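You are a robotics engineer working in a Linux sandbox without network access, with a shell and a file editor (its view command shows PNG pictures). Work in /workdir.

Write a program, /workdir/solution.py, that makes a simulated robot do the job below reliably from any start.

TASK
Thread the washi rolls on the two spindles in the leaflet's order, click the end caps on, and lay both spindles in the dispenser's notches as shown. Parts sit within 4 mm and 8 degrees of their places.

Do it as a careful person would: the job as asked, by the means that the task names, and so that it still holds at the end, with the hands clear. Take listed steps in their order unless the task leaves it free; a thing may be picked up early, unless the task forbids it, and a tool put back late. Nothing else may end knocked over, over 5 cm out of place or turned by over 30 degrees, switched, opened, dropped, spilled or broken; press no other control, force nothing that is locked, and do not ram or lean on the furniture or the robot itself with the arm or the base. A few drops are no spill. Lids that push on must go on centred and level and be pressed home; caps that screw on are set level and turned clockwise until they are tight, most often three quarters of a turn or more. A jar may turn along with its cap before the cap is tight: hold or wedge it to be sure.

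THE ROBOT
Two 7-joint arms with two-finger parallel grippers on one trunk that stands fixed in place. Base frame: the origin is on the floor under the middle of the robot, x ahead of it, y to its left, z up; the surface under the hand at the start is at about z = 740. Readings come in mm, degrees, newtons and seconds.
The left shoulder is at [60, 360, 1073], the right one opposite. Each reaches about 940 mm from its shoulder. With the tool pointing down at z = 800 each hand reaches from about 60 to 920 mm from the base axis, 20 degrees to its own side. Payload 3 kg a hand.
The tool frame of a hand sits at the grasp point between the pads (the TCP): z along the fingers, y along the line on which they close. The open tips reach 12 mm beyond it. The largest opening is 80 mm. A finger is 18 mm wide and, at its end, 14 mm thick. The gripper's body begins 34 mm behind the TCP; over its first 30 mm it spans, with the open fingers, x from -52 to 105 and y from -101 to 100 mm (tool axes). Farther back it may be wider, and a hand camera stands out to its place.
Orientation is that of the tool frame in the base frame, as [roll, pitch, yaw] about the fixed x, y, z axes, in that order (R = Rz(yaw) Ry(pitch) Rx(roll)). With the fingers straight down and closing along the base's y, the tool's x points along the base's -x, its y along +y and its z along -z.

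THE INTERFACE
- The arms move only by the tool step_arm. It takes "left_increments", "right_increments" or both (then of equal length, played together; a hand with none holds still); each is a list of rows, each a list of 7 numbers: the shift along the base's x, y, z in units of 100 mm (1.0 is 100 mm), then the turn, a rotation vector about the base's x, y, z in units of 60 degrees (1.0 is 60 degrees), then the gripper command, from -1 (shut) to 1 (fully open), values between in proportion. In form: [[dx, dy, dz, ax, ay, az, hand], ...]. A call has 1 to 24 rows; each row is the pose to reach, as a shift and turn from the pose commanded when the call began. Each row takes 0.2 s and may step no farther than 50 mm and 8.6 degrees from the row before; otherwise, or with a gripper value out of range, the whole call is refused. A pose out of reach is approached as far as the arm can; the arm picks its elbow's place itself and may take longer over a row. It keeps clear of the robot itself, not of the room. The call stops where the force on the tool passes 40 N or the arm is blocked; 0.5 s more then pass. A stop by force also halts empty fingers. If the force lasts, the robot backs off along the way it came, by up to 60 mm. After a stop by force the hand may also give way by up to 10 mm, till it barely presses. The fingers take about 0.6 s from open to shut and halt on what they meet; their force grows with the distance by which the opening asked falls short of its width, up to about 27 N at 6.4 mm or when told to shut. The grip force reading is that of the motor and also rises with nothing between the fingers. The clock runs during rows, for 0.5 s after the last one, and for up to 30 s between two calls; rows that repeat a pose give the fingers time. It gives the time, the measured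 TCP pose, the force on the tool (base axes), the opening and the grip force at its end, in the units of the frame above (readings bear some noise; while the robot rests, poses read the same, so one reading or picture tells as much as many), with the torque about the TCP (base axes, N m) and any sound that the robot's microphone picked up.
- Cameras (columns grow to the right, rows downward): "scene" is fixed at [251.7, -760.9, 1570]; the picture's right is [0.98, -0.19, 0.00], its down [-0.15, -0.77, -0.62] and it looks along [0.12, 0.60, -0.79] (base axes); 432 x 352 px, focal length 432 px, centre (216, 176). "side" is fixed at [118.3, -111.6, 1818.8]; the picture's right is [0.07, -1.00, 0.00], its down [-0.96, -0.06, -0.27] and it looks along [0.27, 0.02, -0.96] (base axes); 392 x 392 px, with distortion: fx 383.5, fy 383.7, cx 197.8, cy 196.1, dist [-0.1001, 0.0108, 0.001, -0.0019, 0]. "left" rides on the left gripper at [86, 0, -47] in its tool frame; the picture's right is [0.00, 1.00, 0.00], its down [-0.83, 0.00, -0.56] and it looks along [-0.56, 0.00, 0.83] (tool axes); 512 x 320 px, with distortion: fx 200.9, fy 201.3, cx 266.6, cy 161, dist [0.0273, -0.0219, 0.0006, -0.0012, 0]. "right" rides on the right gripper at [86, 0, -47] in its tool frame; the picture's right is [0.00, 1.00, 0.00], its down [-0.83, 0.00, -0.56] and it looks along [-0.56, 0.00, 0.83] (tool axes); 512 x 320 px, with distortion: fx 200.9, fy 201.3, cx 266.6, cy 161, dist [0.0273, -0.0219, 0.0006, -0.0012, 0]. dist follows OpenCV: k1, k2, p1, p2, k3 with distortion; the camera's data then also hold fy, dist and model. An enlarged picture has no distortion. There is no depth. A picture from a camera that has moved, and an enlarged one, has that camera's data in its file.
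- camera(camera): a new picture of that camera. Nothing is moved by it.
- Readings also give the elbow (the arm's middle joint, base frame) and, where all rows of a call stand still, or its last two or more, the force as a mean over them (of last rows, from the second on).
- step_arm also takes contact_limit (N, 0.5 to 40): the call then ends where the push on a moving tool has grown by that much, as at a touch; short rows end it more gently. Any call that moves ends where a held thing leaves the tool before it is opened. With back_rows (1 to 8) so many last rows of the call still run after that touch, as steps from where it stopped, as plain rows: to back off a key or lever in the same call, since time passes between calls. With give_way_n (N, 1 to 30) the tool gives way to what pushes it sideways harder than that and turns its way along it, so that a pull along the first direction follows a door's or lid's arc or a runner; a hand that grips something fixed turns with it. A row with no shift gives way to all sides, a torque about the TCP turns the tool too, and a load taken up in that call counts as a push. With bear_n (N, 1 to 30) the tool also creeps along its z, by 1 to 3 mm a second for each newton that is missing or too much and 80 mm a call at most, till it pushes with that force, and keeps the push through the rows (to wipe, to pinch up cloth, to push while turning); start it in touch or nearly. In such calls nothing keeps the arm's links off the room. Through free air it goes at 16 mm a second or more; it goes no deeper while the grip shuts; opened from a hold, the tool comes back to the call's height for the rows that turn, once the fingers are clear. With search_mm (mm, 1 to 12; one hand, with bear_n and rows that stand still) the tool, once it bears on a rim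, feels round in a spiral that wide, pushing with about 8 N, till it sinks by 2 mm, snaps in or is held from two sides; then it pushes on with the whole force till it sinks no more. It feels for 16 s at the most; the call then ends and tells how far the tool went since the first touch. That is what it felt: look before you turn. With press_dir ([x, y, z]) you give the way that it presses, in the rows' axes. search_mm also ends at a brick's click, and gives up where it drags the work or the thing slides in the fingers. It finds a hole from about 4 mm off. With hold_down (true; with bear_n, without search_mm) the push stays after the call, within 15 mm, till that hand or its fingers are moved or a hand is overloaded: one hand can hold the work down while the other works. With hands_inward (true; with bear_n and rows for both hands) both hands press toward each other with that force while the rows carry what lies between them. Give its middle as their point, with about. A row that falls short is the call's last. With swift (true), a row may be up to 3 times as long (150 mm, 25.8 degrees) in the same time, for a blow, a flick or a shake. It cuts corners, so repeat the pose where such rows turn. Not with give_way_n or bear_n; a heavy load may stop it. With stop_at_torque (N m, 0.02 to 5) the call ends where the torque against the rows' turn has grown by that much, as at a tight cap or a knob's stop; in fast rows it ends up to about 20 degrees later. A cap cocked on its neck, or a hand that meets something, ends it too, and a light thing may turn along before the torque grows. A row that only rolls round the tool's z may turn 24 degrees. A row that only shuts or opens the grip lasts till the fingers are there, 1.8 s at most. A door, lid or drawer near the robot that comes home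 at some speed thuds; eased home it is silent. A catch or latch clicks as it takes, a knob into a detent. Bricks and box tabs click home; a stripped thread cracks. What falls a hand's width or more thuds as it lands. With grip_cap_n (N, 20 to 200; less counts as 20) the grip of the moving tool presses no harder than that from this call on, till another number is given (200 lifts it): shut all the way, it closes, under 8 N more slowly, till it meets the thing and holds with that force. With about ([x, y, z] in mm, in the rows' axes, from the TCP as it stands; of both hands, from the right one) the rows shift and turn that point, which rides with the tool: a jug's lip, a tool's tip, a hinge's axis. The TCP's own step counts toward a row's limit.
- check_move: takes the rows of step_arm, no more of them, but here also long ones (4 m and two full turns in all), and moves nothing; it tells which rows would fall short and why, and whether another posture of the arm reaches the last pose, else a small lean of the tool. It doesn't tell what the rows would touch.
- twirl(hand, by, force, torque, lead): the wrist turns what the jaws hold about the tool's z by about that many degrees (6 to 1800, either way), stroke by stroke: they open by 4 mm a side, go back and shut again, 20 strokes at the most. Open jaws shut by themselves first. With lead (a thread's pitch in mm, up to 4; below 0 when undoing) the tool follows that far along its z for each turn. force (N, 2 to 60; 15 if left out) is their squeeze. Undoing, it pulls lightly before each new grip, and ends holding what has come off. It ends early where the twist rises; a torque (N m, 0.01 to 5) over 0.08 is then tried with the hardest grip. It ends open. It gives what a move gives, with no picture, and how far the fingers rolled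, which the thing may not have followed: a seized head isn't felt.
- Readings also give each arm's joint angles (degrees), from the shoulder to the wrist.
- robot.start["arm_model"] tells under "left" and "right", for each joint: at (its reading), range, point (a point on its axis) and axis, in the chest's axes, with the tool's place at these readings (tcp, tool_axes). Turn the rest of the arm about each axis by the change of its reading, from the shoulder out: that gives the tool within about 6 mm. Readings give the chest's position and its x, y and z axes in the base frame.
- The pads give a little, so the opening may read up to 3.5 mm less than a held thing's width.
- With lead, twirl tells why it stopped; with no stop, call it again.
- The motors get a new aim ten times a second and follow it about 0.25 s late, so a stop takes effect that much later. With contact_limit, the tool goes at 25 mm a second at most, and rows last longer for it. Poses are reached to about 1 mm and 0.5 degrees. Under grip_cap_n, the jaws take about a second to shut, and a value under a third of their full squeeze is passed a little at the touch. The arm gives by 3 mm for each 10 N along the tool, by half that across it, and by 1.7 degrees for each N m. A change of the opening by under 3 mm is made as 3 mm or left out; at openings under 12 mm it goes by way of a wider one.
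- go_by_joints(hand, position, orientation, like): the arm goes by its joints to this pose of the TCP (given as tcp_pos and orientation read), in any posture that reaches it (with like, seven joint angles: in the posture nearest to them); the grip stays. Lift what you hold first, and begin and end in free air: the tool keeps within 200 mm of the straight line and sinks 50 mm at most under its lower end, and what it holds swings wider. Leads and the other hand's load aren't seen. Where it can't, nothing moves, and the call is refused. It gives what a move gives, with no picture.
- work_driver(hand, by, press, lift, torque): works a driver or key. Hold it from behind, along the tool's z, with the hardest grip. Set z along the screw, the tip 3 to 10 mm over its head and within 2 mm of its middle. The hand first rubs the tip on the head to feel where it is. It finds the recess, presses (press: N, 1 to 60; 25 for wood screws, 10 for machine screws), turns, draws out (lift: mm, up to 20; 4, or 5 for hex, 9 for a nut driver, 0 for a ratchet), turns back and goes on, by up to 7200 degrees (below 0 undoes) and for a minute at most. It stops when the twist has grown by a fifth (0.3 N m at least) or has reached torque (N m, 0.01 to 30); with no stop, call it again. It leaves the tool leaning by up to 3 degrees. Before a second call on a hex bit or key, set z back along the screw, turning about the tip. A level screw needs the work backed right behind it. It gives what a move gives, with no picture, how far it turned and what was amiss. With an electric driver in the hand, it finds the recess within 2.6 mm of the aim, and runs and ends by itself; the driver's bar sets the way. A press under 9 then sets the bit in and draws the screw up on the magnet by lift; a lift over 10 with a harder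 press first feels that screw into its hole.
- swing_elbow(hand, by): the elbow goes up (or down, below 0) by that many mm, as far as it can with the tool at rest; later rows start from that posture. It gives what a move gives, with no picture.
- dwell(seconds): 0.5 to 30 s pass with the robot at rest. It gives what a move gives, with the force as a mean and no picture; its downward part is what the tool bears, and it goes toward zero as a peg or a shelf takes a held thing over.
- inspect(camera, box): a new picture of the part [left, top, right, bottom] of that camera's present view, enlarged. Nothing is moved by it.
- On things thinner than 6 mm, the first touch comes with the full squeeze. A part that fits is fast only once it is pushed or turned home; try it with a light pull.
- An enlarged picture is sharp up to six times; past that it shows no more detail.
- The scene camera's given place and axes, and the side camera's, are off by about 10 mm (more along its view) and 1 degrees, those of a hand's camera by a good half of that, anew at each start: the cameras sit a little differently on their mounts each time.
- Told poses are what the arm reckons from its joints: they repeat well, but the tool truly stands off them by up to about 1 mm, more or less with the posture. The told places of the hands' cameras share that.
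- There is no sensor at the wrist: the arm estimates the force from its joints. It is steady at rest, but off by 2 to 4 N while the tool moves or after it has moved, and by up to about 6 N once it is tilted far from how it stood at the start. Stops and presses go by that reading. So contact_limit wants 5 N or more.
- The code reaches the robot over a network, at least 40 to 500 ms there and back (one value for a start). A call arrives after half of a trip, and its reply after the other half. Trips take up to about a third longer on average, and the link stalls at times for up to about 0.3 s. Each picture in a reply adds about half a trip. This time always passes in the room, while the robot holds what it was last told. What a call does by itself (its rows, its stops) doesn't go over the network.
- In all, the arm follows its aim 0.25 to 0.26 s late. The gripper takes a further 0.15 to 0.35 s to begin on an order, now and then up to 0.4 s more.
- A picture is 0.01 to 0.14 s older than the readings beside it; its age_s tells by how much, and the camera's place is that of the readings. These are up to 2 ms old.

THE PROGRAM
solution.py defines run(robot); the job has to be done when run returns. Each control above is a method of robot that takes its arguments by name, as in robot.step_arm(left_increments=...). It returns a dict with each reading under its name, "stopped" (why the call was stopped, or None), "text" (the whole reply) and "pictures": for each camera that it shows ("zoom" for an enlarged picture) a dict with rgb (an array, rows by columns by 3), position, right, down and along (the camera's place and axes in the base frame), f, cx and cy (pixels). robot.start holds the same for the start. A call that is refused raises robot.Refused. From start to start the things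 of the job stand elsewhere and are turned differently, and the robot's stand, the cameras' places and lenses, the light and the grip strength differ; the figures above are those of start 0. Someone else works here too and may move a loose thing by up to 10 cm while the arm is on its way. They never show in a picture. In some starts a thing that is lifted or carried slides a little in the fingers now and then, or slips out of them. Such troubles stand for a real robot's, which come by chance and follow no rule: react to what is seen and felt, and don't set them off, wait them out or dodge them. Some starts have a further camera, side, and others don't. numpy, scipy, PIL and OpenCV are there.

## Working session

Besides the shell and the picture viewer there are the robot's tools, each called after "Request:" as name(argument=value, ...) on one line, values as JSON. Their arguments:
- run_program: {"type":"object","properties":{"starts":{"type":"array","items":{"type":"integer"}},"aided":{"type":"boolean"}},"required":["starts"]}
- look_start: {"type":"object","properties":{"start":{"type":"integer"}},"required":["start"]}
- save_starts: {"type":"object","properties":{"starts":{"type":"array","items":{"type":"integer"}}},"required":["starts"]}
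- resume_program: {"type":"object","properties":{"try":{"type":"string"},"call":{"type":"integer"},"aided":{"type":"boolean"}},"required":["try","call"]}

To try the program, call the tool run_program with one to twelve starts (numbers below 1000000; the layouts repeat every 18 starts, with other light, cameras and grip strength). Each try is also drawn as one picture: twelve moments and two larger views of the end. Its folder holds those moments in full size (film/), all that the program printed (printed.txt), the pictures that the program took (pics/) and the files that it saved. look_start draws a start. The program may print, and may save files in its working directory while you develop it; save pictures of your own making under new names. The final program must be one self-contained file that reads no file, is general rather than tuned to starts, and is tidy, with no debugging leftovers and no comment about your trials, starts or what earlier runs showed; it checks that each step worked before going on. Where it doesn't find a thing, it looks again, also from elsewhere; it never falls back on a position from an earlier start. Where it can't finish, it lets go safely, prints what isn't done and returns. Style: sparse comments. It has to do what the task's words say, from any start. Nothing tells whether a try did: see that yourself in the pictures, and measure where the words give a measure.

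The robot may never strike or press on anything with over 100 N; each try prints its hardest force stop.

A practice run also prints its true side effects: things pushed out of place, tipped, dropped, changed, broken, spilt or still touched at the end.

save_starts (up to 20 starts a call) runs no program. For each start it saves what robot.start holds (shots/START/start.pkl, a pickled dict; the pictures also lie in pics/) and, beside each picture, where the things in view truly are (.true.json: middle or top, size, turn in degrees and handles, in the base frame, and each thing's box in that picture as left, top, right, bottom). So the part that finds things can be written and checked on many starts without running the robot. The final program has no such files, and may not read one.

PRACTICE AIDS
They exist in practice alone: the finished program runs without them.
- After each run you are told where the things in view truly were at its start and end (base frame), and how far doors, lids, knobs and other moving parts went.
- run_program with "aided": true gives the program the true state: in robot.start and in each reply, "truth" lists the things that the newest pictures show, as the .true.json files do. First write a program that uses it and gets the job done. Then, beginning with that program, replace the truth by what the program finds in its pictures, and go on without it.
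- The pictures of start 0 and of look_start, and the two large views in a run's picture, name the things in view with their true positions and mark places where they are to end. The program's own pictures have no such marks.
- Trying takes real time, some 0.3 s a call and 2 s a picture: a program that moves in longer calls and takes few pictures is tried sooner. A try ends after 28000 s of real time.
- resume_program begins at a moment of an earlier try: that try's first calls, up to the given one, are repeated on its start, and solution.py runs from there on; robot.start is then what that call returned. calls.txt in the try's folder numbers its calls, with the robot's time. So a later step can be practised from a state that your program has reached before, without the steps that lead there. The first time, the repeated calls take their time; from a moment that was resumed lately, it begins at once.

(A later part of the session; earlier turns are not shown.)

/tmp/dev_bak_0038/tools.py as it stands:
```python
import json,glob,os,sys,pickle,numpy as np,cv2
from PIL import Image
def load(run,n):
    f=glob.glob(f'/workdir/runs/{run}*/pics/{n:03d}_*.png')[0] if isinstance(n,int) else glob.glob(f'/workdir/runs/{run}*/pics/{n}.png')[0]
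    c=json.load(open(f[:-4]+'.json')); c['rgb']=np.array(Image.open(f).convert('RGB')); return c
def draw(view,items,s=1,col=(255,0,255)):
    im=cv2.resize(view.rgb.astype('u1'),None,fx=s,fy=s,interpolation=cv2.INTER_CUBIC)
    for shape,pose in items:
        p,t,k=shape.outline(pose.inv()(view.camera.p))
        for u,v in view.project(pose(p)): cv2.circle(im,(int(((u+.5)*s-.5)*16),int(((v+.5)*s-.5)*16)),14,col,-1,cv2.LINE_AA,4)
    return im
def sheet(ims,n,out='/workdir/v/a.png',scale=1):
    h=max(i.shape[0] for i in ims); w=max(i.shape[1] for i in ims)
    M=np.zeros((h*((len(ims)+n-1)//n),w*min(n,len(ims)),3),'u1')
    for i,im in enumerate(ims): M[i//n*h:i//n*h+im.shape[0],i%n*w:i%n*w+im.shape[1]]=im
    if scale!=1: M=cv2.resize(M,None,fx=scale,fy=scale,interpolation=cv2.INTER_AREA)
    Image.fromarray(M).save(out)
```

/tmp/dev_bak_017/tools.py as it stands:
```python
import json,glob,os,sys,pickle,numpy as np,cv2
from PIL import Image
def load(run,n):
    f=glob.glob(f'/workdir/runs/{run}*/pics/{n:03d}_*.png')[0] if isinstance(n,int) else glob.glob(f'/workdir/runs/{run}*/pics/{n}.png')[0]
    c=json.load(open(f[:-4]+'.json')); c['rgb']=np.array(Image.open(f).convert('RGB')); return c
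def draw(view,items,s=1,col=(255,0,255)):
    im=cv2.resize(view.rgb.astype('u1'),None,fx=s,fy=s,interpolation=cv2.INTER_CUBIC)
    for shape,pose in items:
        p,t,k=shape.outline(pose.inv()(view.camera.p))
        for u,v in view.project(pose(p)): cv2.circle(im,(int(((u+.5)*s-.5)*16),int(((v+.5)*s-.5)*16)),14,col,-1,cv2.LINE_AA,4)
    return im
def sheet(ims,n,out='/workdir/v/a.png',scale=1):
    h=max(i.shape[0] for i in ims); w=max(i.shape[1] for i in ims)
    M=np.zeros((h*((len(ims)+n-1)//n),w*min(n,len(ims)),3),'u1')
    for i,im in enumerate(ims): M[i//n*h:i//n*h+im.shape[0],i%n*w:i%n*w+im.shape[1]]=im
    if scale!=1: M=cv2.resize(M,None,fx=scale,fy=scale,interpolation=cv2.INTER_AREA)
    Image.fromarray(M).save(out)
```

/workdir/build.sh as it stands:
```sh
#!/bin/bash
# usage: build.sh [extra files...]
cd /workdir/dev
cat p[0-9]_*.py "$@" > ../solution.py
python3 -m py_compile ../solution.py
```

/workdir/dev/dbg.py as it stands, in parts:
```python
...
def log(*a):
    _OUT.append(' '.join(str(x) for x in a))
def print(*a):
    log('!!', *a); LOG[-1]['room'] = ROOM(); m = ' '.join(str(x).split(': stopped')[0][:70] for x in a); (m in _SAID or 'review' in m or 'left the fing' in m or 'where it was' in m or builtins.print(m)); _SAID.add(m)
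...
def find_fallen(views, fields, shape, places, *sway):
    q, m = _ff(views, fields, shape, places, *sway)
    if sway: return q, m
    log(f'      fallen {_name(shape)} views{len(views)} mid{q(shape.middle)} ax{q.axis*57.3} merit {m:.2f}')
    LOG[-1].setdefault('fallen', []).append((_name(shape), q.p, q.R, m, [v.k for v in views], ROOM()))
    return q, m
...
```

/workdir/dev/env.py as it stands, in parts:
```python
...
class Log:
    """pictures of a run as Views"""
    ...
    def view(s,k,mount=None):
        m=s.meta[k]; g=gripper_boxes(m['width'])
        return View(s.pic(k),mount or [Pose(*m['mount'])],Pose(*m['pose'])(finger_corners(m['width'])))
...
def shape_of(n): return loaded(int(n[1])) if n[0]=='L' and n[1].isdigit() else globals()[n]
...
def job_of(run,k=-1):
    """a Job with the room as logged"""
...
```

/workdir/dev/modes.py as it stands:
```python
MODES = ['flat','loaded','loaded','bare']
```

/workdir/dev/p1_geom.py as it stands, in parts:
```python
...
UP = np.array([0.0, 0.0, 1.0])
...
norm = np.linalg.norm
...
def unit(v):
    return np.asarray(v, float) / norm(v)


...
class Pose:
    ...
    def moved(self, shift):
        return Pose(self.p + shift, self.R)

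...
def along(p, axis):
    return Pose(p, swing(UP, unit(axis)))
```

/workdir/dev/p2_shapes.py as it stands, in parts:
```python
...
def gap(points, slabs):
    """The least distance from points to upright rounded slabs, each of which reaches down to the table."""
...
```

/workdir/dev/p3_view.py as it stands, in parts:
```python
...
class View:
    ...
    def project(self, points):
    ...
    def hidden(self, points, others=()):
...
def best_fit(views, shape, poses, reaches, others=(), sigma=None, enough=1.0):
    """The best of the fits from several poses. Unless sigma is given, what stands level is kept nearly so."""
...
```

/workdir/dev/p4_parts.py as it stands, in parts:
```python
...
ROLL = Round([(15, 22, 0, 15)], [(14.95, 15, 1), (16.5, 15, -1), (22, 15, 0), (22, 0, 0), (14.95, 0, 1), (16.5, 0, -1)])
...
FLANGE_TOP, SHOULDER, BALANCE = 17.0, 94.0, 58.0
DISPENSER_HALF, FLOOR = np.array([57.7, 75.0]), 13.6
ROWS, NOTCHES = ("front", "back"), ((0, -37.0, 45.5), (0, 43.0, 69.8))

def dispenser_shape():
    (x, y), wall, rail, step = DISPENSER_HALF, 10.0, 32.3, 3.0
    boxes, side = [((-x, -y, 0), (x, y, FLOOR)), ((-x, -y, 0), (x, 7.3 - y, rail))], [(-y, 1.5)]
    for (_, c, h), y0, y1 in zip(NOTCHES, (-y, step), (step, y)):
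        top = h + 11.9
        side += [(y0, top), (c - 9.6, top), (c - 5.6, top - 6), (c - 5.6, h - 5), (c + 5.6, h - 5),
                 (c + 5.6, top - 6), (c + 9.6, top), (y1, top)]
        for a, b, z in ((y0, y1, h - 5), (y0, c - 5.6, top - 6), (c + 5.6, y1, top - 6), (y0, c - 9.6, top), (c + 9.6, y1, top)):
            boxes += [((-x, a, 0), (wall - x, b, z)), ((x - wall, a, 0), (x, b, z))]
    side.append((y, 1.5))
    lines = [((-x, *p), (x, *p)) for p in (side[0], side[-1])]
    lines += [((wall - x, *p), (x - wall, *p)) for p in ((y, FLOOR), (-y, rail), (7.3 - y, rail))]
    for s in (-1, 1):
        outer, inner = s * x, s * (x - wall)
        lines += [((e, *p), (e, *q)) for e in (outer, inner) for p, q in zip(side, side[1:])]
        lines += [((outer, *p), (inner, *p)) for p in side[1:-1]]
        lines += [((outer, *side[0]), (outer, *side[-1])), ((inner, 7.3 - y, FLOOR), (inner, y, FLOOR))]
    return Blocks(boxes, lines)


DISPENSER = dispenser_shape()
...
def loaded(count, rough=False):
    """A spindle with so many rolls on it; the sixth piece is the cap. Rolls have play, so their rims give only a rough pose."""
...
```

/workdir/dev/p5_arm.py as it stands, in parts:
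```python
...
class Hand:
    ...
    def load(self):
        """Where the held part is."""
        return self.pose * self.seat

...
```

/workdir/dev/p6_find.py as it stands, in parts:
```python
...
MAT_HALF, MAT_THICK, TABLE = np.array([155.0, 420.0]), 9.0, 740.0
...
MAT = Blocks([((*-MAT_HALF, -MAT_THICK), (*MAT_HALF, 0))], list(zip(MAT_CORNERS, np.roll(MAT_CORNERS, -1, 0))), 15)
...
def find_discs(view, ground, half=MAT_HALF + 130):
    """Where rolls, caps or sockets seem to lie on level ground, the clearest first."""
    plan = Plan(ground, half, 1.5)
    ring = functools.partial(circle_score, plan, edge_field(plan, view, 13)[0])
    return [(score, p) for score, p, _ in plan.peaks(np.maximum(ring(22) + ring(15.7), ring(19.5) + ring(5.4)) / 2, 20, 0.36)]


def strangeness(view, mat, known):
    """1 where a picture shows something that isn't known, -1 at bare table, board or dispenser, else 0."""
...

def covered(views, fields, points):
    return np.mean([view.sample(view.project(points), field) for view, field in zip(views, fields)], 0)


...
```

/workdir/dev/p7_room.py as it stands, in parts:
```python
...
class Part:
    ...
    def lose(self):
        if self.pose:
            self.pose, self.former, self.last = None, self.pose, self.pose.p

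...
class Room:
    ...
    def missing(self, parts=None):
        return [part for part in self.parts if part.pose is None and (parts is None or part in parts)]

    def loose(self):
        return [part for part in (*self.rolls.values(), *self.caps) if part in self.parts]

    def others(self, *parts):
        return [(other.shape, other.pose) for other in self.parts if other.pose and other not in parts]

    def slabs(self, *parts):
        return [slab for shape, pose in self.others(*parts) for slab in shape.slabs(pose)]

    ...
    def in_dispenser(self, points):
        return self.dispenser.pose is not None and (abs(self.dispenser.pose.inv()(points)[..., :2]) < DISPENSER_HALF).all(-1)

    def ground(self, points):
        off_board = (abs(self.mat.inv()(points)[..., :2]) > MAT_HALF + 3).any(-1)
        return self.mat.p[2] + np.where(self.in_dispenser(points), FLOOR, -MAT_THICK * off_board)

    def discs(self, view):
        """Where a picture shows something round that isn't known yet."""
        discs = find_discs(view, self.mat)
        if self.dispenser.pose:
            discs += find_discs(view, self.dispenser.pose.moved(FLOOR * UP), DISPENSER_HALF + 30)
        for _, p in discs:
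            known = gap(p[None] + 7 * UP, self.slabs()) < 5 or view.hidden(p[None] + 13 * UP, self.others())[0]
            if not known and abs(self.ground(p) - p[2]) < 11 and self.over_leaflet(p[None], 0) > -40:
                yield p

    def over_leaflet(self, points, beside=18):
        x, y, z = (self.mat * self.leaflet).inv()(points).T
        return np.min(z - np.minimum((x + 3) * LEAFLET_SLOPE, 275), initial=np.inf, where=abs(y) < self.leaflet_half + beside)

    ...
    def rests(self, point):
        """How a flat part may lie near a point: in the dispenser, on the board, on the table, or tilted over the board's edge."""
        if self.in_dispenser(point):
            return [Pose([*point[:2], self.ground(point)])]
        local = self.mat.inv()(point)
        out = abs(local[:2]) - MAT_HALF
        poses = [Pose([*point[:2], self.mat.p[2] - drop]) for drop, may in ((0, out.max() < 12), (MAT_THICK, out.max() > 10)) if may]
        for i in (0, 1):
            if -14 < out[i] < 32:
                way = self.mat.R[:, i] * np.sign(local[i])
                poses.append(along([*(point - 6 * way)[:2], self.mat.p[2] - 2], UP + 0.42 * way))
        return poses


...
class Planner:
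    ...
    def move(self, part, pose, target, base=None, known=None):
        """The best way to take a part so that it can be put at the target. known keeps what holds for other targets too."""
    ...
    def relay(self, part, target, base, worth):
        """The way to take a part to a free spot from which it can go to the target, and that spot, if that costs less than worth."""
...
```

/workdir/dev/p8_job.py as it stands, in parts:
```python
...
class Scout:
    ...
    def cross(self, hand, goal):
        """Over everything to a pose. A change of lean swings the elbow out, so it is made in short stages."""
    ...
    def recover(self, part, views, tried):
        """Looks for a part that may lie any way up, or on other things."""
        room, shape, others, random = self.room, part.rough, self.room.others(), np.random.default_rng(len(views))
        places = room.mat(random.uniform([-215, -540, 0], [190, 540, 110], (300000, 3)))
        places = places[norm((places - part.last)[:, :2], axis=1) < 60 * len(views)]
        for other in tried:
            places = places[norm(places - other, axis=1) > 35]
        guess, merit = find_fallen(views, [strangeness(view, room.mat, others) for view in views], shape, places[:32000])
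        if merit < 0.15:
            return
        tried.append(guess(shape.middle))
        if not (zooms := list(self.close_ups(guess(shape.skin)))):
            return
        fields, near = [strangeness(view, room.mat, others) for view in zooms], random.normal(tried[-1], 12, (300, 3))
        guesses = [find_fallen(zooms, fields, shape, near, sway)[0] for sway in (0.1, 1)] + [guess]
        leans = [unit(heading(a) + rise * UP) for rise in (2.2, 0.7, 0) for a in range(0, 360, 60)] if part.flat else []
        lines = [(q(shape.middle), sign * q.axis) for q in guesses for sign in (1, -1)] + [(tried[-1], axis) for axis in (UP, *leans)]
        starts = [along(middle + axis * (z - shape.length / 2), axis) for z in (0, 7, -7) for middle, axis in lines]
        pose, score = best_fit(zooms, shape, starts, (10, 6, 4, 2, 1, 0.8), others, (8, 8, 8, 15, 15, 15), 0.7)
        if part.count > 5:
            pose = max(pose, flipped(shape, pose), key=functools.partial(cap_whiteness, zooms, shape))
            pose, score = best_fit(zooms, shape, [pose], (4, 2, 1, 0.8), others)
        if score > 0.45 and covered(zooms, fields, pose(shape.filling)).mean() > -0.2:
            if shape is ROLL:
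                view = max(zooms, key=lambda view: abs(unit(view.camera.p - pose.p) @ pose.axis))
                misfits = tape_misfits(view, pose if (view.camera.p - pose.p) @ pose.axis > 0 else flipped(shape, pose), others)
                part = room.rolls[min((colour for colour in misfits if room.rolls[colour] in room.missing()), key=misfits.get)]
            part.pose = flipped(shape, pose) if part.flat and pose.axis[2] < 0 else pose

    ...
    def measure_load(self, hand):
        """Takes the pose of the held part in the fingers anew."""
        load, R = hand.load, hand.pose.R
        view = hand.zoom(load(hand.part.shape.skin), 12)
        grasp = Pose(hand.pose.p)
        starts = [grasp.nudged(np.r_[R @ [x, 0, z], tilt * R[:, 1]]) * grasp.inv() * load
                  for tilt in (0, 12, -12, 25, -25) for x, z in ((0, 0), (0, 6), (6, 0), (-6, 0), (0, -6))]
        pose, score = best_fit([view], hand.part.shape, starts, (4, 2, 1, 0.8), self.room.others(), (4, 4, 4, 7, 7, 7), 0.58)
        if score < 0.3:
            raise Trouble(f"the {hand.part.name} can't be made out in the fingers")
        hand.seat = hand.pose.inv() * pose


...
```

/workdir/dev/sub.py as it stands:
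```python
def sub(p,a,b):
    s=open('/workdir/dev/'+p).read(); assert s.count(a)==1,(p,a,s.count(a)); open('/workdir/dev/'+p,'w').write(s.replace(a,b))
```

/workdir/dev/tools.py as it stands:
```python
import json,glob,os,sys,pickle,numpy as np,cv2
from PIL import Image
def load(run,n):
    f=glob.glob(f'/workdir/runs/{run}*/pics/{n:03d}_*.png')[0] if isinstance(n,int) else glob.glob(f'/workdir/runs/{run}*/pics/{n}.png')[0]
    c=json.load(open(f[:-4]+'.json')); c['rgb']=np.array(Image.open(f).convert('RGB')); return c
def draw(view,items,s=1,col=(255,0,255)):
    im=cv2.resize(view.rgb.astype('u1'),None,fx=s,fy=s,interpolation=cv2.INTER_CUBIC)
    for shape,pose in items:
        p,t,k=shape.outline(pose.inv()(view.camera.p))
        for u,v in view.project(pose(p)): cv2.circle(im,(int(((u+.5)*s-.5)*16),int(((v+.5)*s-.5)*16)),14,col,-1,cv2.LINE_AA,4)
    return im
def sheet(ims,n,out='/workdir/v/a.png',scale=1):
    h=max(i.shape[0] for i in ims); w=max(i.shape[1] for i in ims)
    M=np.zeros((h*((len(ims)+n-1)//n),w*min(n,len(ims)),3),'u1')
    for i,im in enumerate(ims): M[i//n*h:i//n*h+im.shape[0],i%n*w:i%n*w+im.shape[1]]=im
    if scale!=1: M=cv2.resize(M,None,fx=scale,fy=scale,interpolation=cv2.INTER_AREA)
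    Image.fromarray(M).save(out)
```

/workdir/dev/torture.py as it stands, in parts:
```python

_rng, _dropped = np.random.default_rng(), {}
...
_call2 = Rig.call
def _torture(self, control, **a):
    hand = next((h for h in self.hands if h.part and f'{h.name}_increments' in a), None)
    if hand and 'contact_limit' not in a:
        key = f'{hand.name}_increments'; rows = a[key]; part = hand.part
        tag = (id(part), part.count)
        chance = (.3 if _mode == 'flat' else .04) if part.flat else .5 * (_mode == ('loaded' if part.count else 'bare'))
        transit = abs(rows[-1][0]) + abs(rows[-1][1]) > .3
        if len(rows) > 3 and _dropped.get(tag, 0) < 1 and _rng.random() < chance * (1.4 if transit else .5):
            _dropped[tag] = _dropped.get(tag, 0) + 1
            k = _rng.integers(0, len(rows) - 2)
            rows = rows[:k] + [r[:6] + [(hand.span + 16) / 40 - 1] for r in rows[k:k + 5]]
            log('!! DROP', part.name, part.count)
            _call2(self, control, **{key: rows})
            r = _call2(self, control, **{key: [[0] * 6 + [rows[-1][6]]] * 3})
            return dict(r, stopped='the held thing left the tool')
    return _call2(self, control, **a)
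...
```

View /workdir/v/a.png

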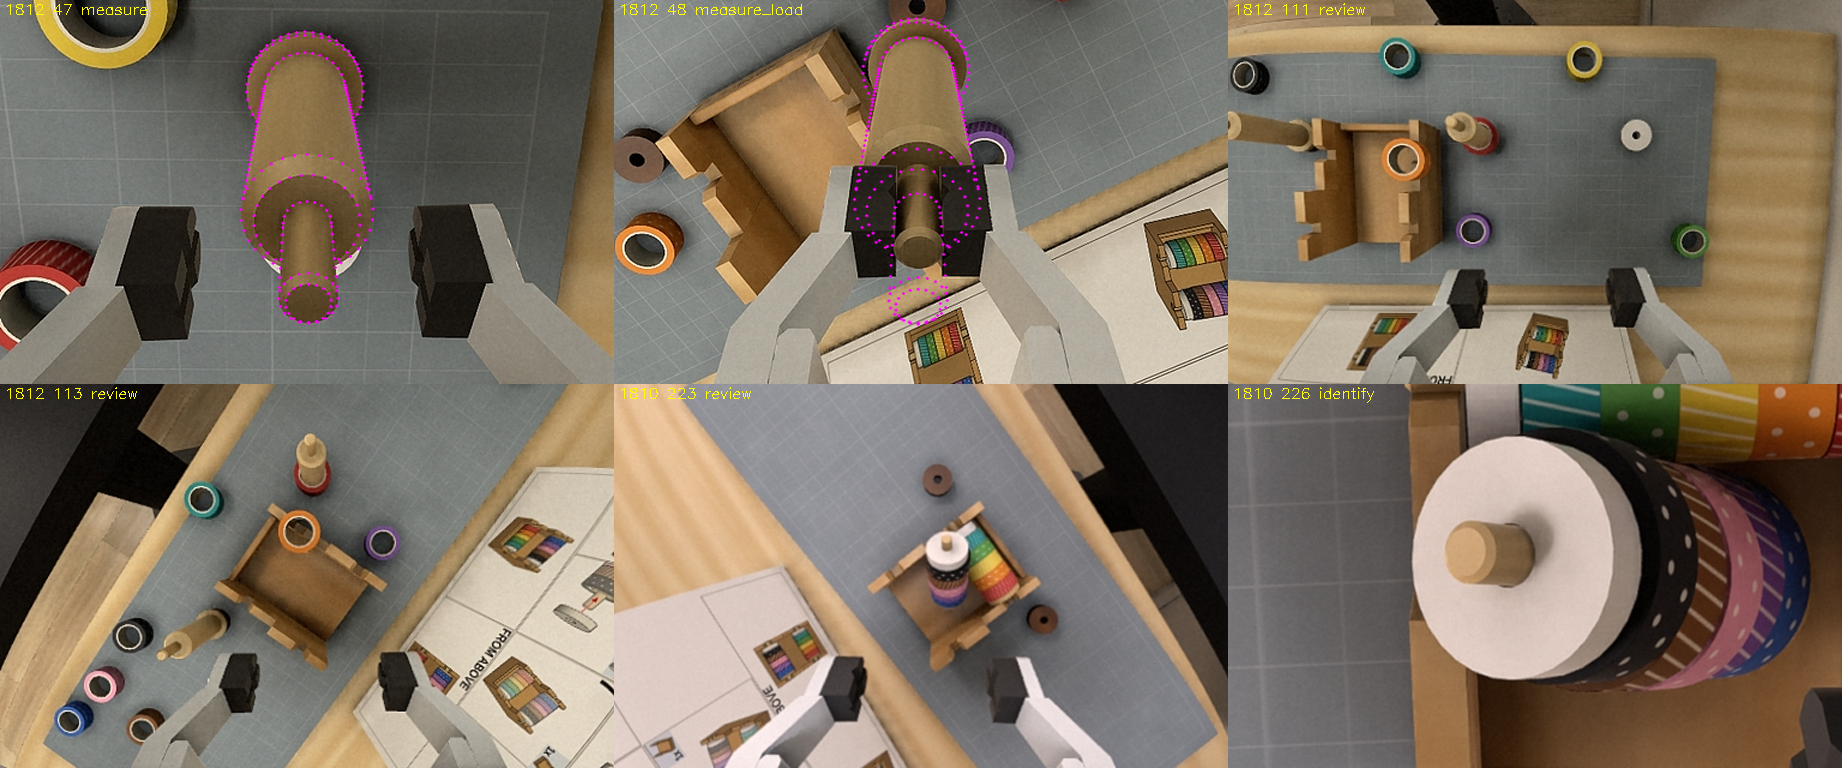

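```bash
cd /workdir/dev; cat > t_tmp.py <<'E'
from env import *
ims=[]
for run,k0,sh,true in (('019_start1810',222,loaded(6),along(np.array([463,-114,812.])-58.5*unit([-22,-39,59]),[-22,-39,59])),('019_start1812',111,ROLL,Pose([479,90,806.5]))):
    L=Log(run); job=job_of(run); room=job.room
    print([p.name for p in room.missing()])
    ks=[k for k in range(k0-1,k0+12) if L.meta[k]['tag']=='review' and not L.meta[k]['zoom']][:3]
    views=[L.view(k) for k in ks]; fields=[strangeness(v,room.mat,room.others()) for v in views]
    body=np.vstack([sh.filling[:30], sh.skin[::2]])
    print(ks,[covered([v],[f],true(body)).mean() for v,f in zip(views,fields)])
    for v,f in zip(views,fields):
        im=draw(v,[],1.2); ff=cv2.resize(f,None,fx=1.2,fy=1.2)
        im[ff>0.3]=im[ff>0.3]*.4+np.array([153,0,153]); im[abs(ff)<=.3]=im[abs(ff)<=.3]*.5+np.array([0,100,0]); ims.append(im)
sheet(ims,3)
E
python3 t_tmp.py
```

```text
['spindle']
[221, 222, 223] [np.float32(0.058867835), np.float32(-0.13008842), np.float32(-0.20269978)]
['orange roll']
[110, 111, 113] [np.float32(0.17062561), np.float32(-0.4696969), np.float32(-0.14489834)]
```

View /workdir/v/a.png

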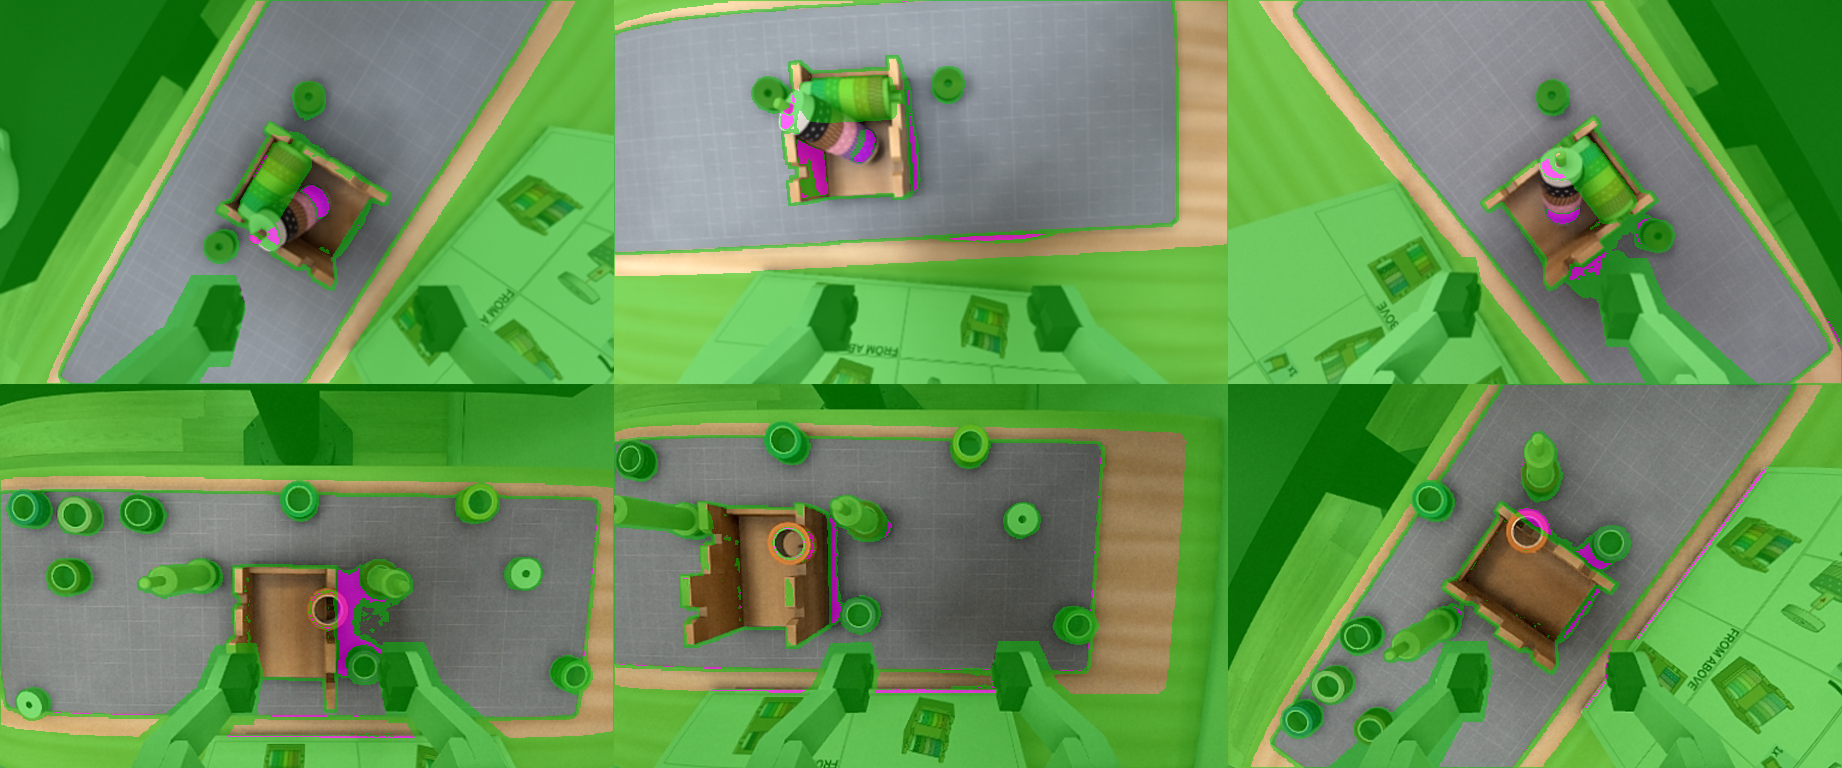

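```bash
cd /workdir/dev; cat > t_tmp.py <<'E'
from env import *
ims=[]
def resid(v,room):
    lab=np.zeros((v.height,v.width),np.uint8)
    px=lambda P:v.project(P).round().astype(np.int32)
    for piece in DISPENSER.pieces: cv2.fillConvexPoly(lab,cv2.convexHull(px(room.dispenser.pose(piece))),1)
    for sh,pose in room.others(room.dispenser):
        for piece in sh.pieces: cv2.fillConvexPoly(lab,cv2.convexHull(px(pose(piece))),0)
    lab[(cv2.morphologyEx(lab,cv2.MORPH_GRADIENT,np.ones((4,4),np.uint8))>0)|(v.free<1)]=0
    shade=np.log(v.smooth+10)[lab==1]; light=shade.mean(1,keepdims=True); tint=shade-light
    A=np.c_[np.ones(len(light)),light-np.median(light)]; coef=np.array([np.median(tint,0),np.zeros(3)])
    for _ in range(4):
        w=1/(1+(norm(tint-A@coef,axis=1,keepdims=True)/.08)**2)
        coef=np.linalg.lstsq(A*w,tint*w,rcond=None)[0]
    r=tint-A@coef
    out=np.zeros(v.rgb.shape,np.float32); u=unit(coef[0]); w=np.cross(u,unit([1,1,1]))
    out[lab==1]=np.c_[(r@u).clip(0),abs(r@w)*2,(-r@u).clip(0)]/.3*255
    ys,xs=np.nonzero(lab); box=(slice(max(0,ys.min()-10),ys.max()+10),slice(max(0,xs.min()-10),xs.max()+10))
    f=lambda im:cv2.resize(im[box].clip(0,255).astype('u1'),(300,300))
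    print(coef.ravel(),np.percentile(norm(r,axis=1),[50,90,99]))
    return f(v.rgb),f(out)
for run,ks in (('019_start1810',[221,222,223]),('019_start1812',[110,111,113]),('017_start1809',[106,107,108])):
    L=Log(run); job=job_of(run)
    for k in ks: ims+=resid(L.view(k),job.room)
sheet(ims,6)
E
python3 t_tmp.py
```

```text
[ 0.31  0.03 -0.34 -0.1   0.    0.1 ] [0.1  0.43 1.02]
[ 0.21  0.01 -0.23 -0.02  0.02 -0.  ] [0.07 0.49 0.95]
[ 0.29  0.01 -0.3  -0.05  0.02  0.03] [0.1  0.32 0.78]
[ 0.33  0.05 -0.38 -0.1  -0.02  0.12] [0.04 0.21 0.5 ]
[ 0.38  0.08 -0.45 -0.14 -0.04  0.17] [0.07 0.33 0.46]
[ 0.37  0.06 -0.43 -0.11 -0.02  0.13] [0.05 0.19 0.39]
[ 0.24  0.04 -0.28 -0.11 -0.01  0.12] [0.04 0.22 0.35]
[ 0.28  0.06 -0.33 -0.11 -0.03  0.13] [0.04 0.32 0.38]
[ 0.26  0.04 -0.3  -0.12 -0.01  0.13] [0.06 0.21 0.34]
```

View /workdir/v/a.png

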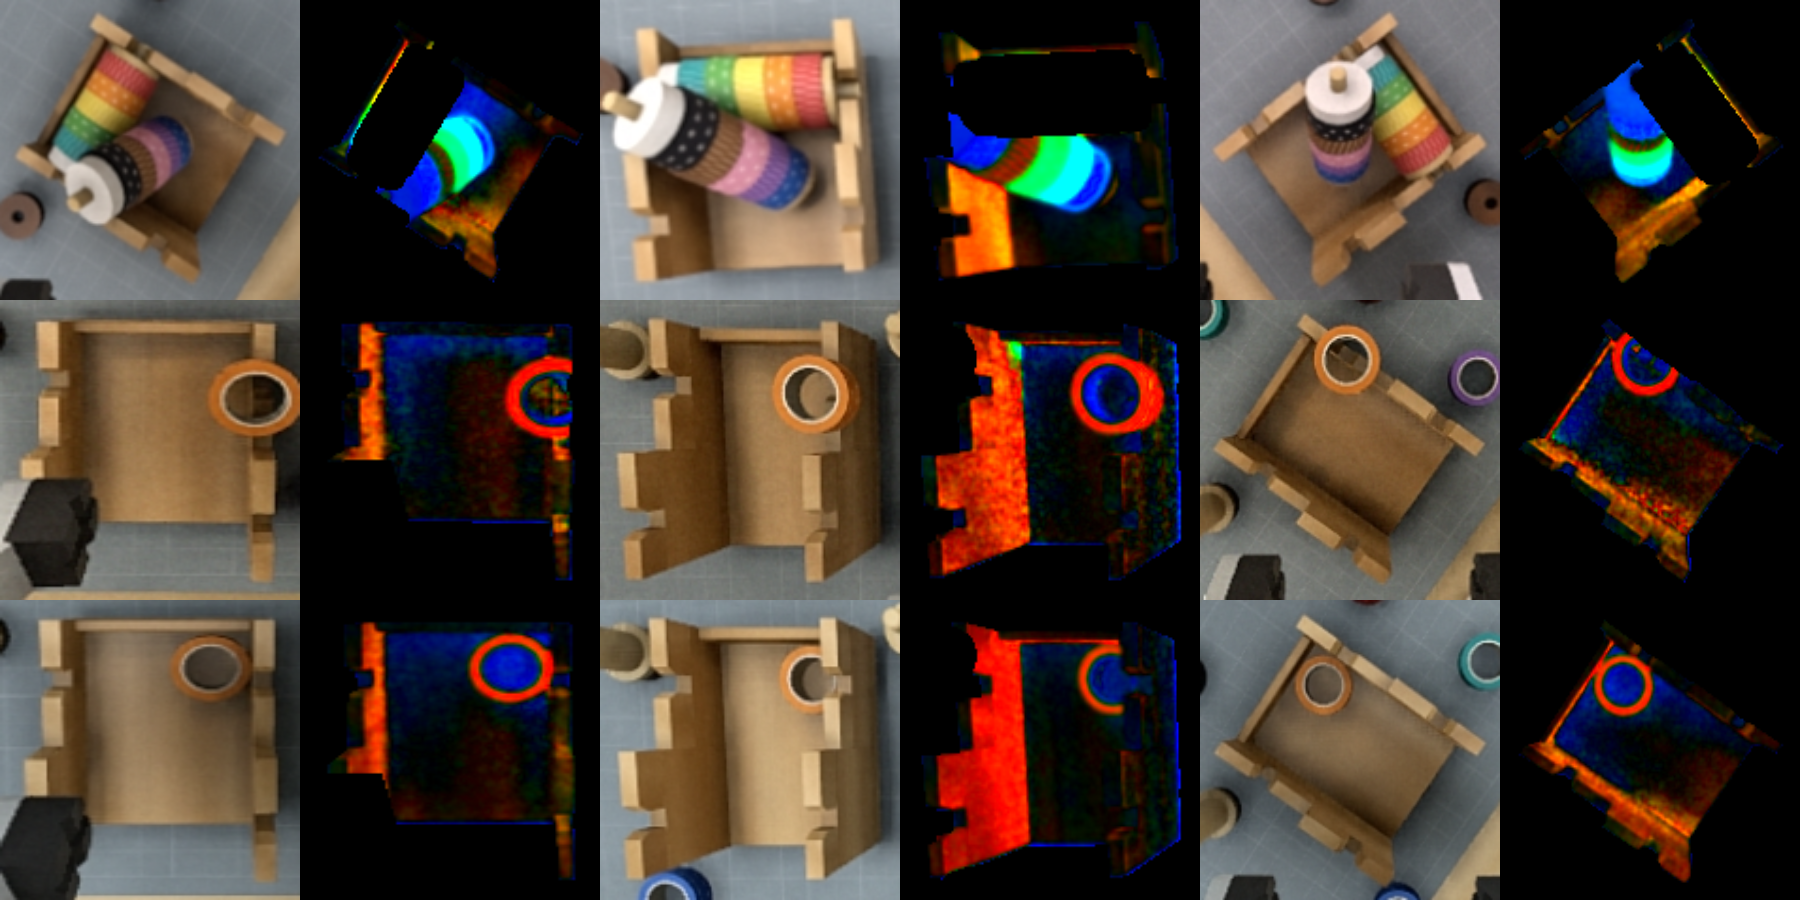

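```bash
cd /workdir/dev; cat t_rec3.py; echo ------; cat t_rec.py | head -40
```

```text
from t_rec2 import *
import time
def ff(views, fields, shape, places, sway, body):
    merit, random = functools.partial(covered, views, fields), np.random.default_rng(len(views))
    body = body - shape.middle
    middles = places[np.argsort(-merit(places[None])[0])[:200].repeat(10)]
    turns = Rotation.from_euler("yz", random.uniform([90 - 90 * sway, 0], [90 + 90 * sway, 360], (len(middles), 2)), degrees=True)
    for spread in np.geomspace(10, 0.7, 12):
        middles = middles + random.normal(0, spread, middles.shape)
        turns = Rotation.from_rotvec(random.normal(0, spread / shape.size, middles.shape) * [sway, sway, 1]) * turns
        points = body @ turns.inv().as_matrix()
        middles[:, 2] = np.maximum(middles[:, 2], TABLE + 3 - points[..., 2].min(1))
        scores = merit(middles[:, None] + points).mean(1)
        best = np.argsort(-scores)[:200].repeat(10)
        middles, turns = middles[best], turns[best]
    axis = turns[0].apply(UP)
    return along(middles[0] - axis * shape.length / 2, axis), scores.max()
def whiteness(views,shape,pose):
    return sum(face_colour(v,pose,20.3,SHOULDER+4,[(shape,pose)]).min() for v in views)
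sel=[c for c in cases if c[3][0]=='L6' and len(c[3][4])<=5] if sys.argv[1]=='L6' else [c for c in cases if c[3][0]==sys.argv[1]]
for c in sel:
    shape,guess,views,zooms,mat,others=load(c); t=time.time()
    fields=[strangeness(v,mat,others) for v in zooms]
    out=[]
    for mode in ('skin','fill'):
        places=guess(shape.middle)+np.random.default_rng(0).normal(0,12,(300,3))
        body=np.vstack([shape.filling[:30],shape.skin[::2]]) if mode=='skin' else shape.filling
        G=[ff(zooms,fields,shape,places,sway,body)[0] for sway in (0.1,1)]+[guess]
        axes=[UP]
        if shape is ROLL: axes += [unit(heading(a) + rise * UP) for rise in (2.2, 0.7, 0) for a in range(0, 360, 60)]
        P=[(g(shape.middle),s*g.axis) for g in G for s in (1,-1)]+[(guess(shape.middle),a) for a in axes]
        starts=[along(m+a*(z-shape.length/2),a) for z in (0,7,-7) for m,a in P]
        pose,score=best_fit(zooms,shape,starts,(10,6,4,2,1,0.8),others,(8,8,8,15,15,15),0.7)
        out.append(f'{mode} el{np.degrees(np.arcsin(pose.axis[2])):4.0f} s{score:.2f}')
        if c[3][0]=='L6': out[-1]+=f' w{whiteness(zooms,shape,pose):4.0f}/{whiteness(zooms,shape,flipped(shape,pose)):4.0f}'
    print(c[0][:3]+c[0][9:],c[1],f'old {c[4]:.2f} |',' | '.join(out),f'{time.time()-t:.0f}s',flush=True)
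------
from env import *
import time
cases=[]
for d in sorted(glob.glob('/workdir/runs/01[0-5]*')):
    try: L=Log(d.split('/')[-1]+'')
    except Exception as e: continue
    if L.dir!=d: 
        L.dir=d
        try: L.meta=pickle.load(open(d+'/views.pkl','rb'))
        except: continue
        L.files=[f for f in sorted(glob.glob(d+'/pics/*.png'),key=lambda f:int(os.path.basename(f).split('_')[0])) if not os.path.basename(f).startswith('000')]
    for k,m in enumerate(L.meta):
        for f in m.get('fallen',[])[:1]:
            if f[3]<0.15: continue
            z=[j for j in (k+1,k+2) if j<len(L.meta) and L.meta[j]['tag']=='recover']
            if not z or 'fallen' in L.meta[k+1] and len(z)>1: continue
            best=max([x[3] for x in L.meta[z[-1]]['fits'] if x[0]==f[0]] or [0])
            cases.append((d.split('/')[-1],k,z,f,best))
pickle.dump(cases,open('rec.pkl','wb'))
import collections
print(len(cases)); 
for c in cases: print(c[0],c[1],c[3][0],len(c[3][4]),f'{c[3][3]:.2f} {c[4]:.2f}',end=' | ')
```

```bash
cd /workdir/dev; cat > t_rec4.py <<'E'
from env import *
import time, multiprocessing as mp
def openlog(d):
    L=Log.__new__(Log); L.dir=d; L.meta=pickle.load(open(d+'/views.pkl','rb'))
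    L.files=[f for f in sorted(glob.glob(d+'/pics/*.png'),key=lambda f:int(os.path.basename(f).split('_')[0])) if not os.path.basename(f).startswith('000')]
    return L
cases=[]
for d in sorted(glob.glob('/workdir/runs/01[1-9]*'))+sorted(glob.glob('/workdir/runs/02*')):
    try: L=openlog(d)
    except Exception: continue
    first=None
    for k,m in enumerate(L.meta):
        if first and m['tag']=='recover':
            fits=[x for x in m['fits'] if x[0]==first[0]]
            if fits and (b:=max(fits,key=lambda x:x[3]))[3]>0.56:
                cases.append((d,first,Pose(b[1],b[2])(shape_of(first[0]).middle))); first=None
        for f in m.get('fallen',[])[:1]:
            if len(f[4])==3: first=f
def first_of(d,after): 
    return next(f for k,m in enumerate(openlog(d).meta) if k>after for f in m.get('fallen',[]))
R='/workdir/runs/'
cases+=[(R+'019_start1810',first_of(R+'019_start1810',220),np.array([463,-114,812.])),(R+'019_start1812',first_of(R+'019_start1812',109),np.array([479,90,814.])),
 (R+'017_start1809',first_of(R+'017_start1809',105),np.array([527,-5,770.])),(R+'017_start1800',first_of(R+'017_start1800',160),np.array([411,-112,770.]))]
old=strangeness
exec(open('/tmp/new_strange.py').read())
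def one(c):
    d,f,true=c; L=openlog(d); room=f[5]; mat=Pose(*room['mat']); shape=shape_of(f[0])
    others=[(shape_of(s),Pose(*p)) for n,s,p,l in room['parts'] if p]
    name,last=next((n,l) for n,s,p,l in room['parts'] if not p and s==f[0] and l is not None)
    views=[L.view(k) for k in f[4]]; out=[]
    random=np.random.default_rng(3); places=mat(random.uniform([-215,-540,0],[190,540,110],(300000,3)))
    places=places[norm((places-last)[:,:2],axis=1)<max(180,norm((true-last)[:2])+30)][:32000]
    for fn in (lambda v:old(v,mat,others),lambda v:strangeness(v,mat,others,name=='black roll')):
        g,m=find_fallen(views,[fn(v) for v in views],shape,places); out.append((norm(g(shape.middle)-true),m))
    return d.split('/')[-1],name,f[0],out
with mp.Pool(4) as pool: res=pool.map(one,cases)
for r in res:
    if max(o[0] for o in r[3])>15 or min(o[1] for o in r[3])<.3: print(*r[:3],' | '.join(f'{e:4.0f} {m:.2f}' for e,m in r[3]))
print(len(res),[sum(r[3][i][0]<25 and r[3][i][1]>.15 for r in res) for i in (0,1)],[round(np.median([r[3][i][0] for r in res]),1) for i in (0,1)])
E
cat > /tmp/new_strange.py <<'E'
# how far from the middling shade each ground may be: warmer, cooler, greener or redder, lighter, darker
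SHADES = ((0.16, 0.16, 0.16, 0.4, 0.45), (0.14, 0.14, 0.14, 0.4, 0.6), (0.5, 0.22, 0.1, 0.8, 2))
def strangeness(view, mat, known, dark):
    def pixels(points):
        return view.project(points).round().astype(np.int32)

    labels = np.zeros((view.height, view.width), np.uint8)
    cv2.fillPoly(labels, [pixels(mat(MAT.points * [1.2, 1.3, 0] + [8, 0, -MAT_THICK]))], 1)
    cv2.fillPoly(labels, [pixels(mat(MAT.points))], 2)
    near = cv2.dilate((labels == 2).astype(np.uint8), np.ones((31, 31), np.uint8)) > 0
    for shape, pose in sorted(known, key=lambda t: t[0] is not DISPENSER):
        for piece in shape.pieces:
            cv2.fillConvexPoly(labels, cv2.convexHull(pixels(pose(piece))), 3 * (shape is DISPENSER))
    labels[(cv2.morphologyEx(labels, cv2.MORPH_GRADIENT, np.ones((4, 4), np.uint8)) > 0) | (view.free < 1)] = 0
    shade, field = np.log(view.smooth + 10), np.zeros(labels.shape, np.float32)
    for label, (warmer, cooler, greener, lighter, darker) in enumerate(SHADES, 1):
        if (near & (labels == label)).any():
            change = shade[labels == label] - np.median(shade[near & (labels == label)], 0)
            warm, green, light = (change @ axis for axis in ([0.71, 0, -0.71], [-0.41, 0.82, -0.41], [1 / 3] * 3))
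            odd = np.maximum(np.hypot(warm / np.where(warm > 0, warmer, cooler), green / greener), light / lighter)
            odd = np.maximum(odd, np.minimum(-light / darker, 2 if dark else 1))
            field[labels == label] = np.clip(3 * (odd - 1), -0.5 if label == 3 else -1, 1)
    return field
E
nproc; time python3 t_rec4.py
```

```text
2
011_start5 spindle SPINDLE   20 0.57 |   17 0.55
013_start1 spindle L6   20 0.91 |   20 0.91
013_start16 spindle L6   27 0.92 |   31 0.88
013_start7 spindle L6   34 0.89 |   34 0.88
013_start7 spindle L6   32 0.87 |   32 0.85
014_start6 spindle SPINDLE   25 0.71 |    2 0.75
015_start5044 spindle L6   35 0.77 |   34 0.77
016_start5054 spindle L6   23 0.85 |   23 0.85
017_start6063 spindle SPINDLE    4 0.83 |   31 0.75
019_start1801 spindle L6   28 0.88 |   28 0.88
019_start1801 spindle L6   25 0.85 |   25 0.85
019_start1801 spindle L6   24 0.87 |   25 0.86
019_start1801 spindle L6   25 0.86 |   35 0.85
019_start1806 spindle SPINDLE   20 0.59 |   21 0.55
019_start1807 spindle L6   23 0.92 |   23 0.93
019_start1807 spindle L6   24 0.82 |   25 0.80
019_start1809 spindle L6   29 0.89 |   29 0.91
019_start1809 spindle L6   34 0.90 |   32 0.88
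019_start1810 spindle L6   17 0.38 |    6 0.33
019_start1810 spindle L6   33 0.04 |   10 0.68
019_start1812 orange roll ROLL   55 0.48 |   17 0.46
017_start1809 orange roll ROLL   82 0.06 |   73 0.21
017_start1800 purple roll ROLL   59 0.27 |    5 0.86
35 [np.int64(24), np.int64(23)] [np.float64(23.4), np.float64(16.9)]
real	0m22.243s
user	0m32.744s
sys	0m10.592s
```

```bash
cd /workdir/dev; PYTHONPATH=. python3 - <<'E'
from sub import sub
s=open('p6_find.py').read()
a=s.index('def strangeness('); b=s.index('def covered(')
s=s[:a]+'''def strangeness(view, mat, known, dark):
    """1 where a picture shows something that isn't known, below 0 at bare table, board or dispenser, else 0.

    What is merely darker may be a shadow, and counts only in the search for a dark thing."""
    def pixels(points):
        return view.project(points).round().astype(np.int32)

    labels = np.zeros((view.height, view.width), np.uint8)
    cv2.fillPoly(labels, [pixels(mat(MAT.points * [1.2, 1.3, 0] + [8, 0, -MAT_THICK]))], 1)
    cv2.fillPoly(labels, [pixels(mat(MAT.points))], 2)
    near = cv2.dilate((labels == 2).astype(np.uint8), np.ones((31, 31), np.uint8)) > 0
    for shape, pose in sorted(known, key=lambda t: t[0] is not DISPENSER):
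        for piece in shape.pieces:
            cv2.fillConvexPoly(labels, cv2.convexHull(pixels(pose(piece))), 3 * (shape is DISPENSER))
    labels[(cv2.morphologyEx(labels, cv2.MORPH_GRADIENT, np.ones((4, 4), np.uint8)) > 0) | (view.free < 1)] = 0
    shade, field = np.log(view.smooth + 10), np.zeros(labels.shape, np.float32)
    limits = {1: (0.16, 0.16, 0.16, 0.4, 0.45), 2: (0.14, 0.14, 0.14, 0.4, 0.6), 3: (0.5, 0.22, 0.1, 0.8, 2)}
    for label, (warmer, cooler, greener, lighter, darker) in limits.items():
        if (near & (labels == label)).any():
            change = shade[labels == label] - np.median(shade[near & (labels == label)], 0)
            warm, green, light = (change @ axis for axis in ([0.71, 0, -0.71], [-0.41, 0.82, -0.41], [1 / 3] * 3))
            tint = np.hypot(warm / np.where(warm > 0, warmer, cooler), green / greener)
            odd = np.max([tint, light / lighter, np.minimum(-light / darker, 1 + dark)], 0)
            field[labels == label] = np.clip(3 * (odd - 1), -0.5 if label == 3 else -1, 1)
    return field


'''+s[b:]
open('p6_find.py','w').write(s)
sub('p8_job.py','''        guess, merit = find_fallen(views, [strangeness(view, room.mat, others) for view in views], shape, places[:32000])
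''','''        strange = functools.partial(strangeness, mat=room.mat, known=others, dark=part is room.rolls["black"])
        guess, merit = find_fallen(views, [strange(view) for view in views], shape, places[:32000])
''')
sub('p8_job.py','[strangeness(view, room.mat, others) for view in zooms]','[strange(view) for view in zooms]')
sub('p4_parts.py','''DISPENSER_HALF, FLOOR = np.array([57.7, 75.0]), 13.6
''','''DISPENSER_HALF, FLOOR, WALL_TOPS = np.array([57.7, 75.0]), 13.6, (57.4, 81.7)
''')
sub('p4_parts.py','''    for (_, c, h), y0, y1 in zip(NOTCHES, (-y, step), (step, y)):
        top = h + 11.9
''','''    for (_, c, h), top, y0, y1 in zip(NOTCHES, WALL_TOPS, (-y, step), (step, y)):
''')
sub('p7_room.py','''        discs = find_discs(view, self.mat)
        if self.dispenser.pose:
            discs += find_discs(view, self.dispenser.pose.moved(FLOOR * UP), DISPENSER_HALF + 30)
        for _, p in discs:
            known = gap(p[None] + 7 * UP, self.slabs()) < 5 or view.hidden(p[None] + 13 * UP, self.others())[0]
            if not known and abs(self.ground(p) - p[2]) < 11 and self.over_leaflet(p[None], 0) > -40:
                yield p
''','''        discs = [p for _, p in find_discs(view, self.mat) if not self.in_dispenser(p)]
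        for height in (FLOOR, *WALL_TOPS) if self.dispenser.pose else ():
            found = find_discs(view, self.dispenser.pose.moved(height * UP), DISPENSER_HALF + 40)
            discs += [p for _, p in found if gap(p[None], DISPENSER.slabs(self.dispenser.pose)) < 8 * (height > FLOOR) + 1]
        for p in discs:
            known = gap(p[None] + 7 * UP, self.slabs()) < 5 or view.hidden(p[None] + 13 * UP, self.others())[0]
            if not known and self.over_leaflet(p[None], 0) > -40:
                yield p
''')
sub('p7_room.py','''        """How a flat part may lie near a point: in the dispenser, on the board, on the table, or tilted over the board's edge."""
        if self.in_dispenser(point):
            return [Pose([*point[:2], self.ground(point)])]
''','''        """How a flat part may lie near a point: on the dispenser, the board or the table, or tilted over the board's edge."""
        if point[2] > self.mat.p[2] + FLOOR / 2:
            return [Pose(point)]
''')
E
cat > t_tmp.py <<'E'
from env import *
import time
for run,ks in (('019_start1812',[110,111,113]),('017_start1809',[106,107,108]),('019_start1810',[221,222,223]),('017_start1800',[207,208,209])):
    job=job_of(run); L=Log(run)
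    for p in job.room.loose():
        if p.pose and job.room.in_dispenser(p.pose.p): p.lose()
    for k in ks:
        t=time.process_time(); print(run,k,[p for p in job.room.discs(L.view(k))],round(time.process_time()-t,2))
job=job_of('019_start1812'); room=job.room; part=room.rolls['orange']; part.pose=Pose([479,90,806.5]); sp=room.spindles[0] if room.spindles[0].count else room.spindles[1]
w=job.planner.move(part,part.pose,sp.pose*Pose(UP*77),sp); print(w.cost,w.hand and (w.hand.name,w.tool.p,w.tool.axis))
job=job_of('019_start1810'); room=job.room; part=room.missing()[0]; part.pose=along(np.array([463,-114,812.])-58.5*unit([-22,-39,59]),[-22,-39,59])
target=room.dispenser.pose*along(np.array(NOTCHES[1]) - [BALANCE, 0, 0], [1, 0, 0])
w=job.planner.move(part,part.pose,target,room.dispenser); print(w.cost,w.hand and (w.hand.name,w.tool.p,w.tool.axis))
w,spot=job.planner.relay(part,target,room.dispenser,80); print(w and (w.cost,w.hand.name,w.tool.p,w.tool.axis))
E
python3 t_tmp.py
```

```text
019_start1812 110 [array([478.72,  88.72, 806.12])] 0.19
019_start1812 111 [array([475.33,  63.27, 762.32]), array([478.7 ,  87.22, 806.12])] 0.16
019_start1812 113 [array([478.72,  88.72, 806.12])] 0.16
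017_start1809 106 [array([528.18,  -6.29, 762.37])] 0.17
017_start1809 107 [array([528.18,  -7.79, 762.37]), array([529.55,  20.72, 806.13])] 0.17
017_start1809 108 [array([528.17,  -4.79, 762.37])] 0.17
019_start1810 221 [] 0.17
019_start1810 222 [] 0.16
019_start1810 223 [] 0.16
017_start1800 207 [array([ 409.03, -112.05,  762.42])] 0.17
017_start1800 208 [array([ 409.03, -112.05,  762.42]), array([407.39, -31.67, 830.09])] 0.16
017_start1800 209 [array([ 409.49, -116.77,  762.44])] 0.16
0.29267508758993926 ('left', array([479.,  90., 817.]), array([ 0.,  0., -1.]))
inf None
(np.float64(11.322564413103379), 'left', array([ 454.77, -126.59,  841.58]), array([-0.02, -0.29, -0.96]))
```

```bash
cd /workdir/dev; PYTHONPATH=. python3 - <<'E'
from sub import sub
sub('p8_job.py','''        pose, score = best_fit([view], hand.part.shape, starts, (4, 2, 1, 0.8), self.room.others(), (4''','''        starts += [load.moved(-slip * UP) for slip in (12, 18, 24)]
        pose, score = best_fit([view], hand.part.shape, starts, (4, 2, 1, 0.8), self.room.others(), (4''')
sub('torture.py','''            k = _rng.integers(0, len(rows) - 2)
''','''            k = _rng.integers(0, len(rows) - 2)
            if part.count: k = max(k, _rng.integers(0, len(rows) - 2))
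''')
sub('torture.py',".5 * (_mode ==",".3 * (_mode ==")
E
echo "MODES = ['loaded']" > modes.py; cd ..; ./build.sh dbg.py modes.py torture.py
```

```text
(no output)
```

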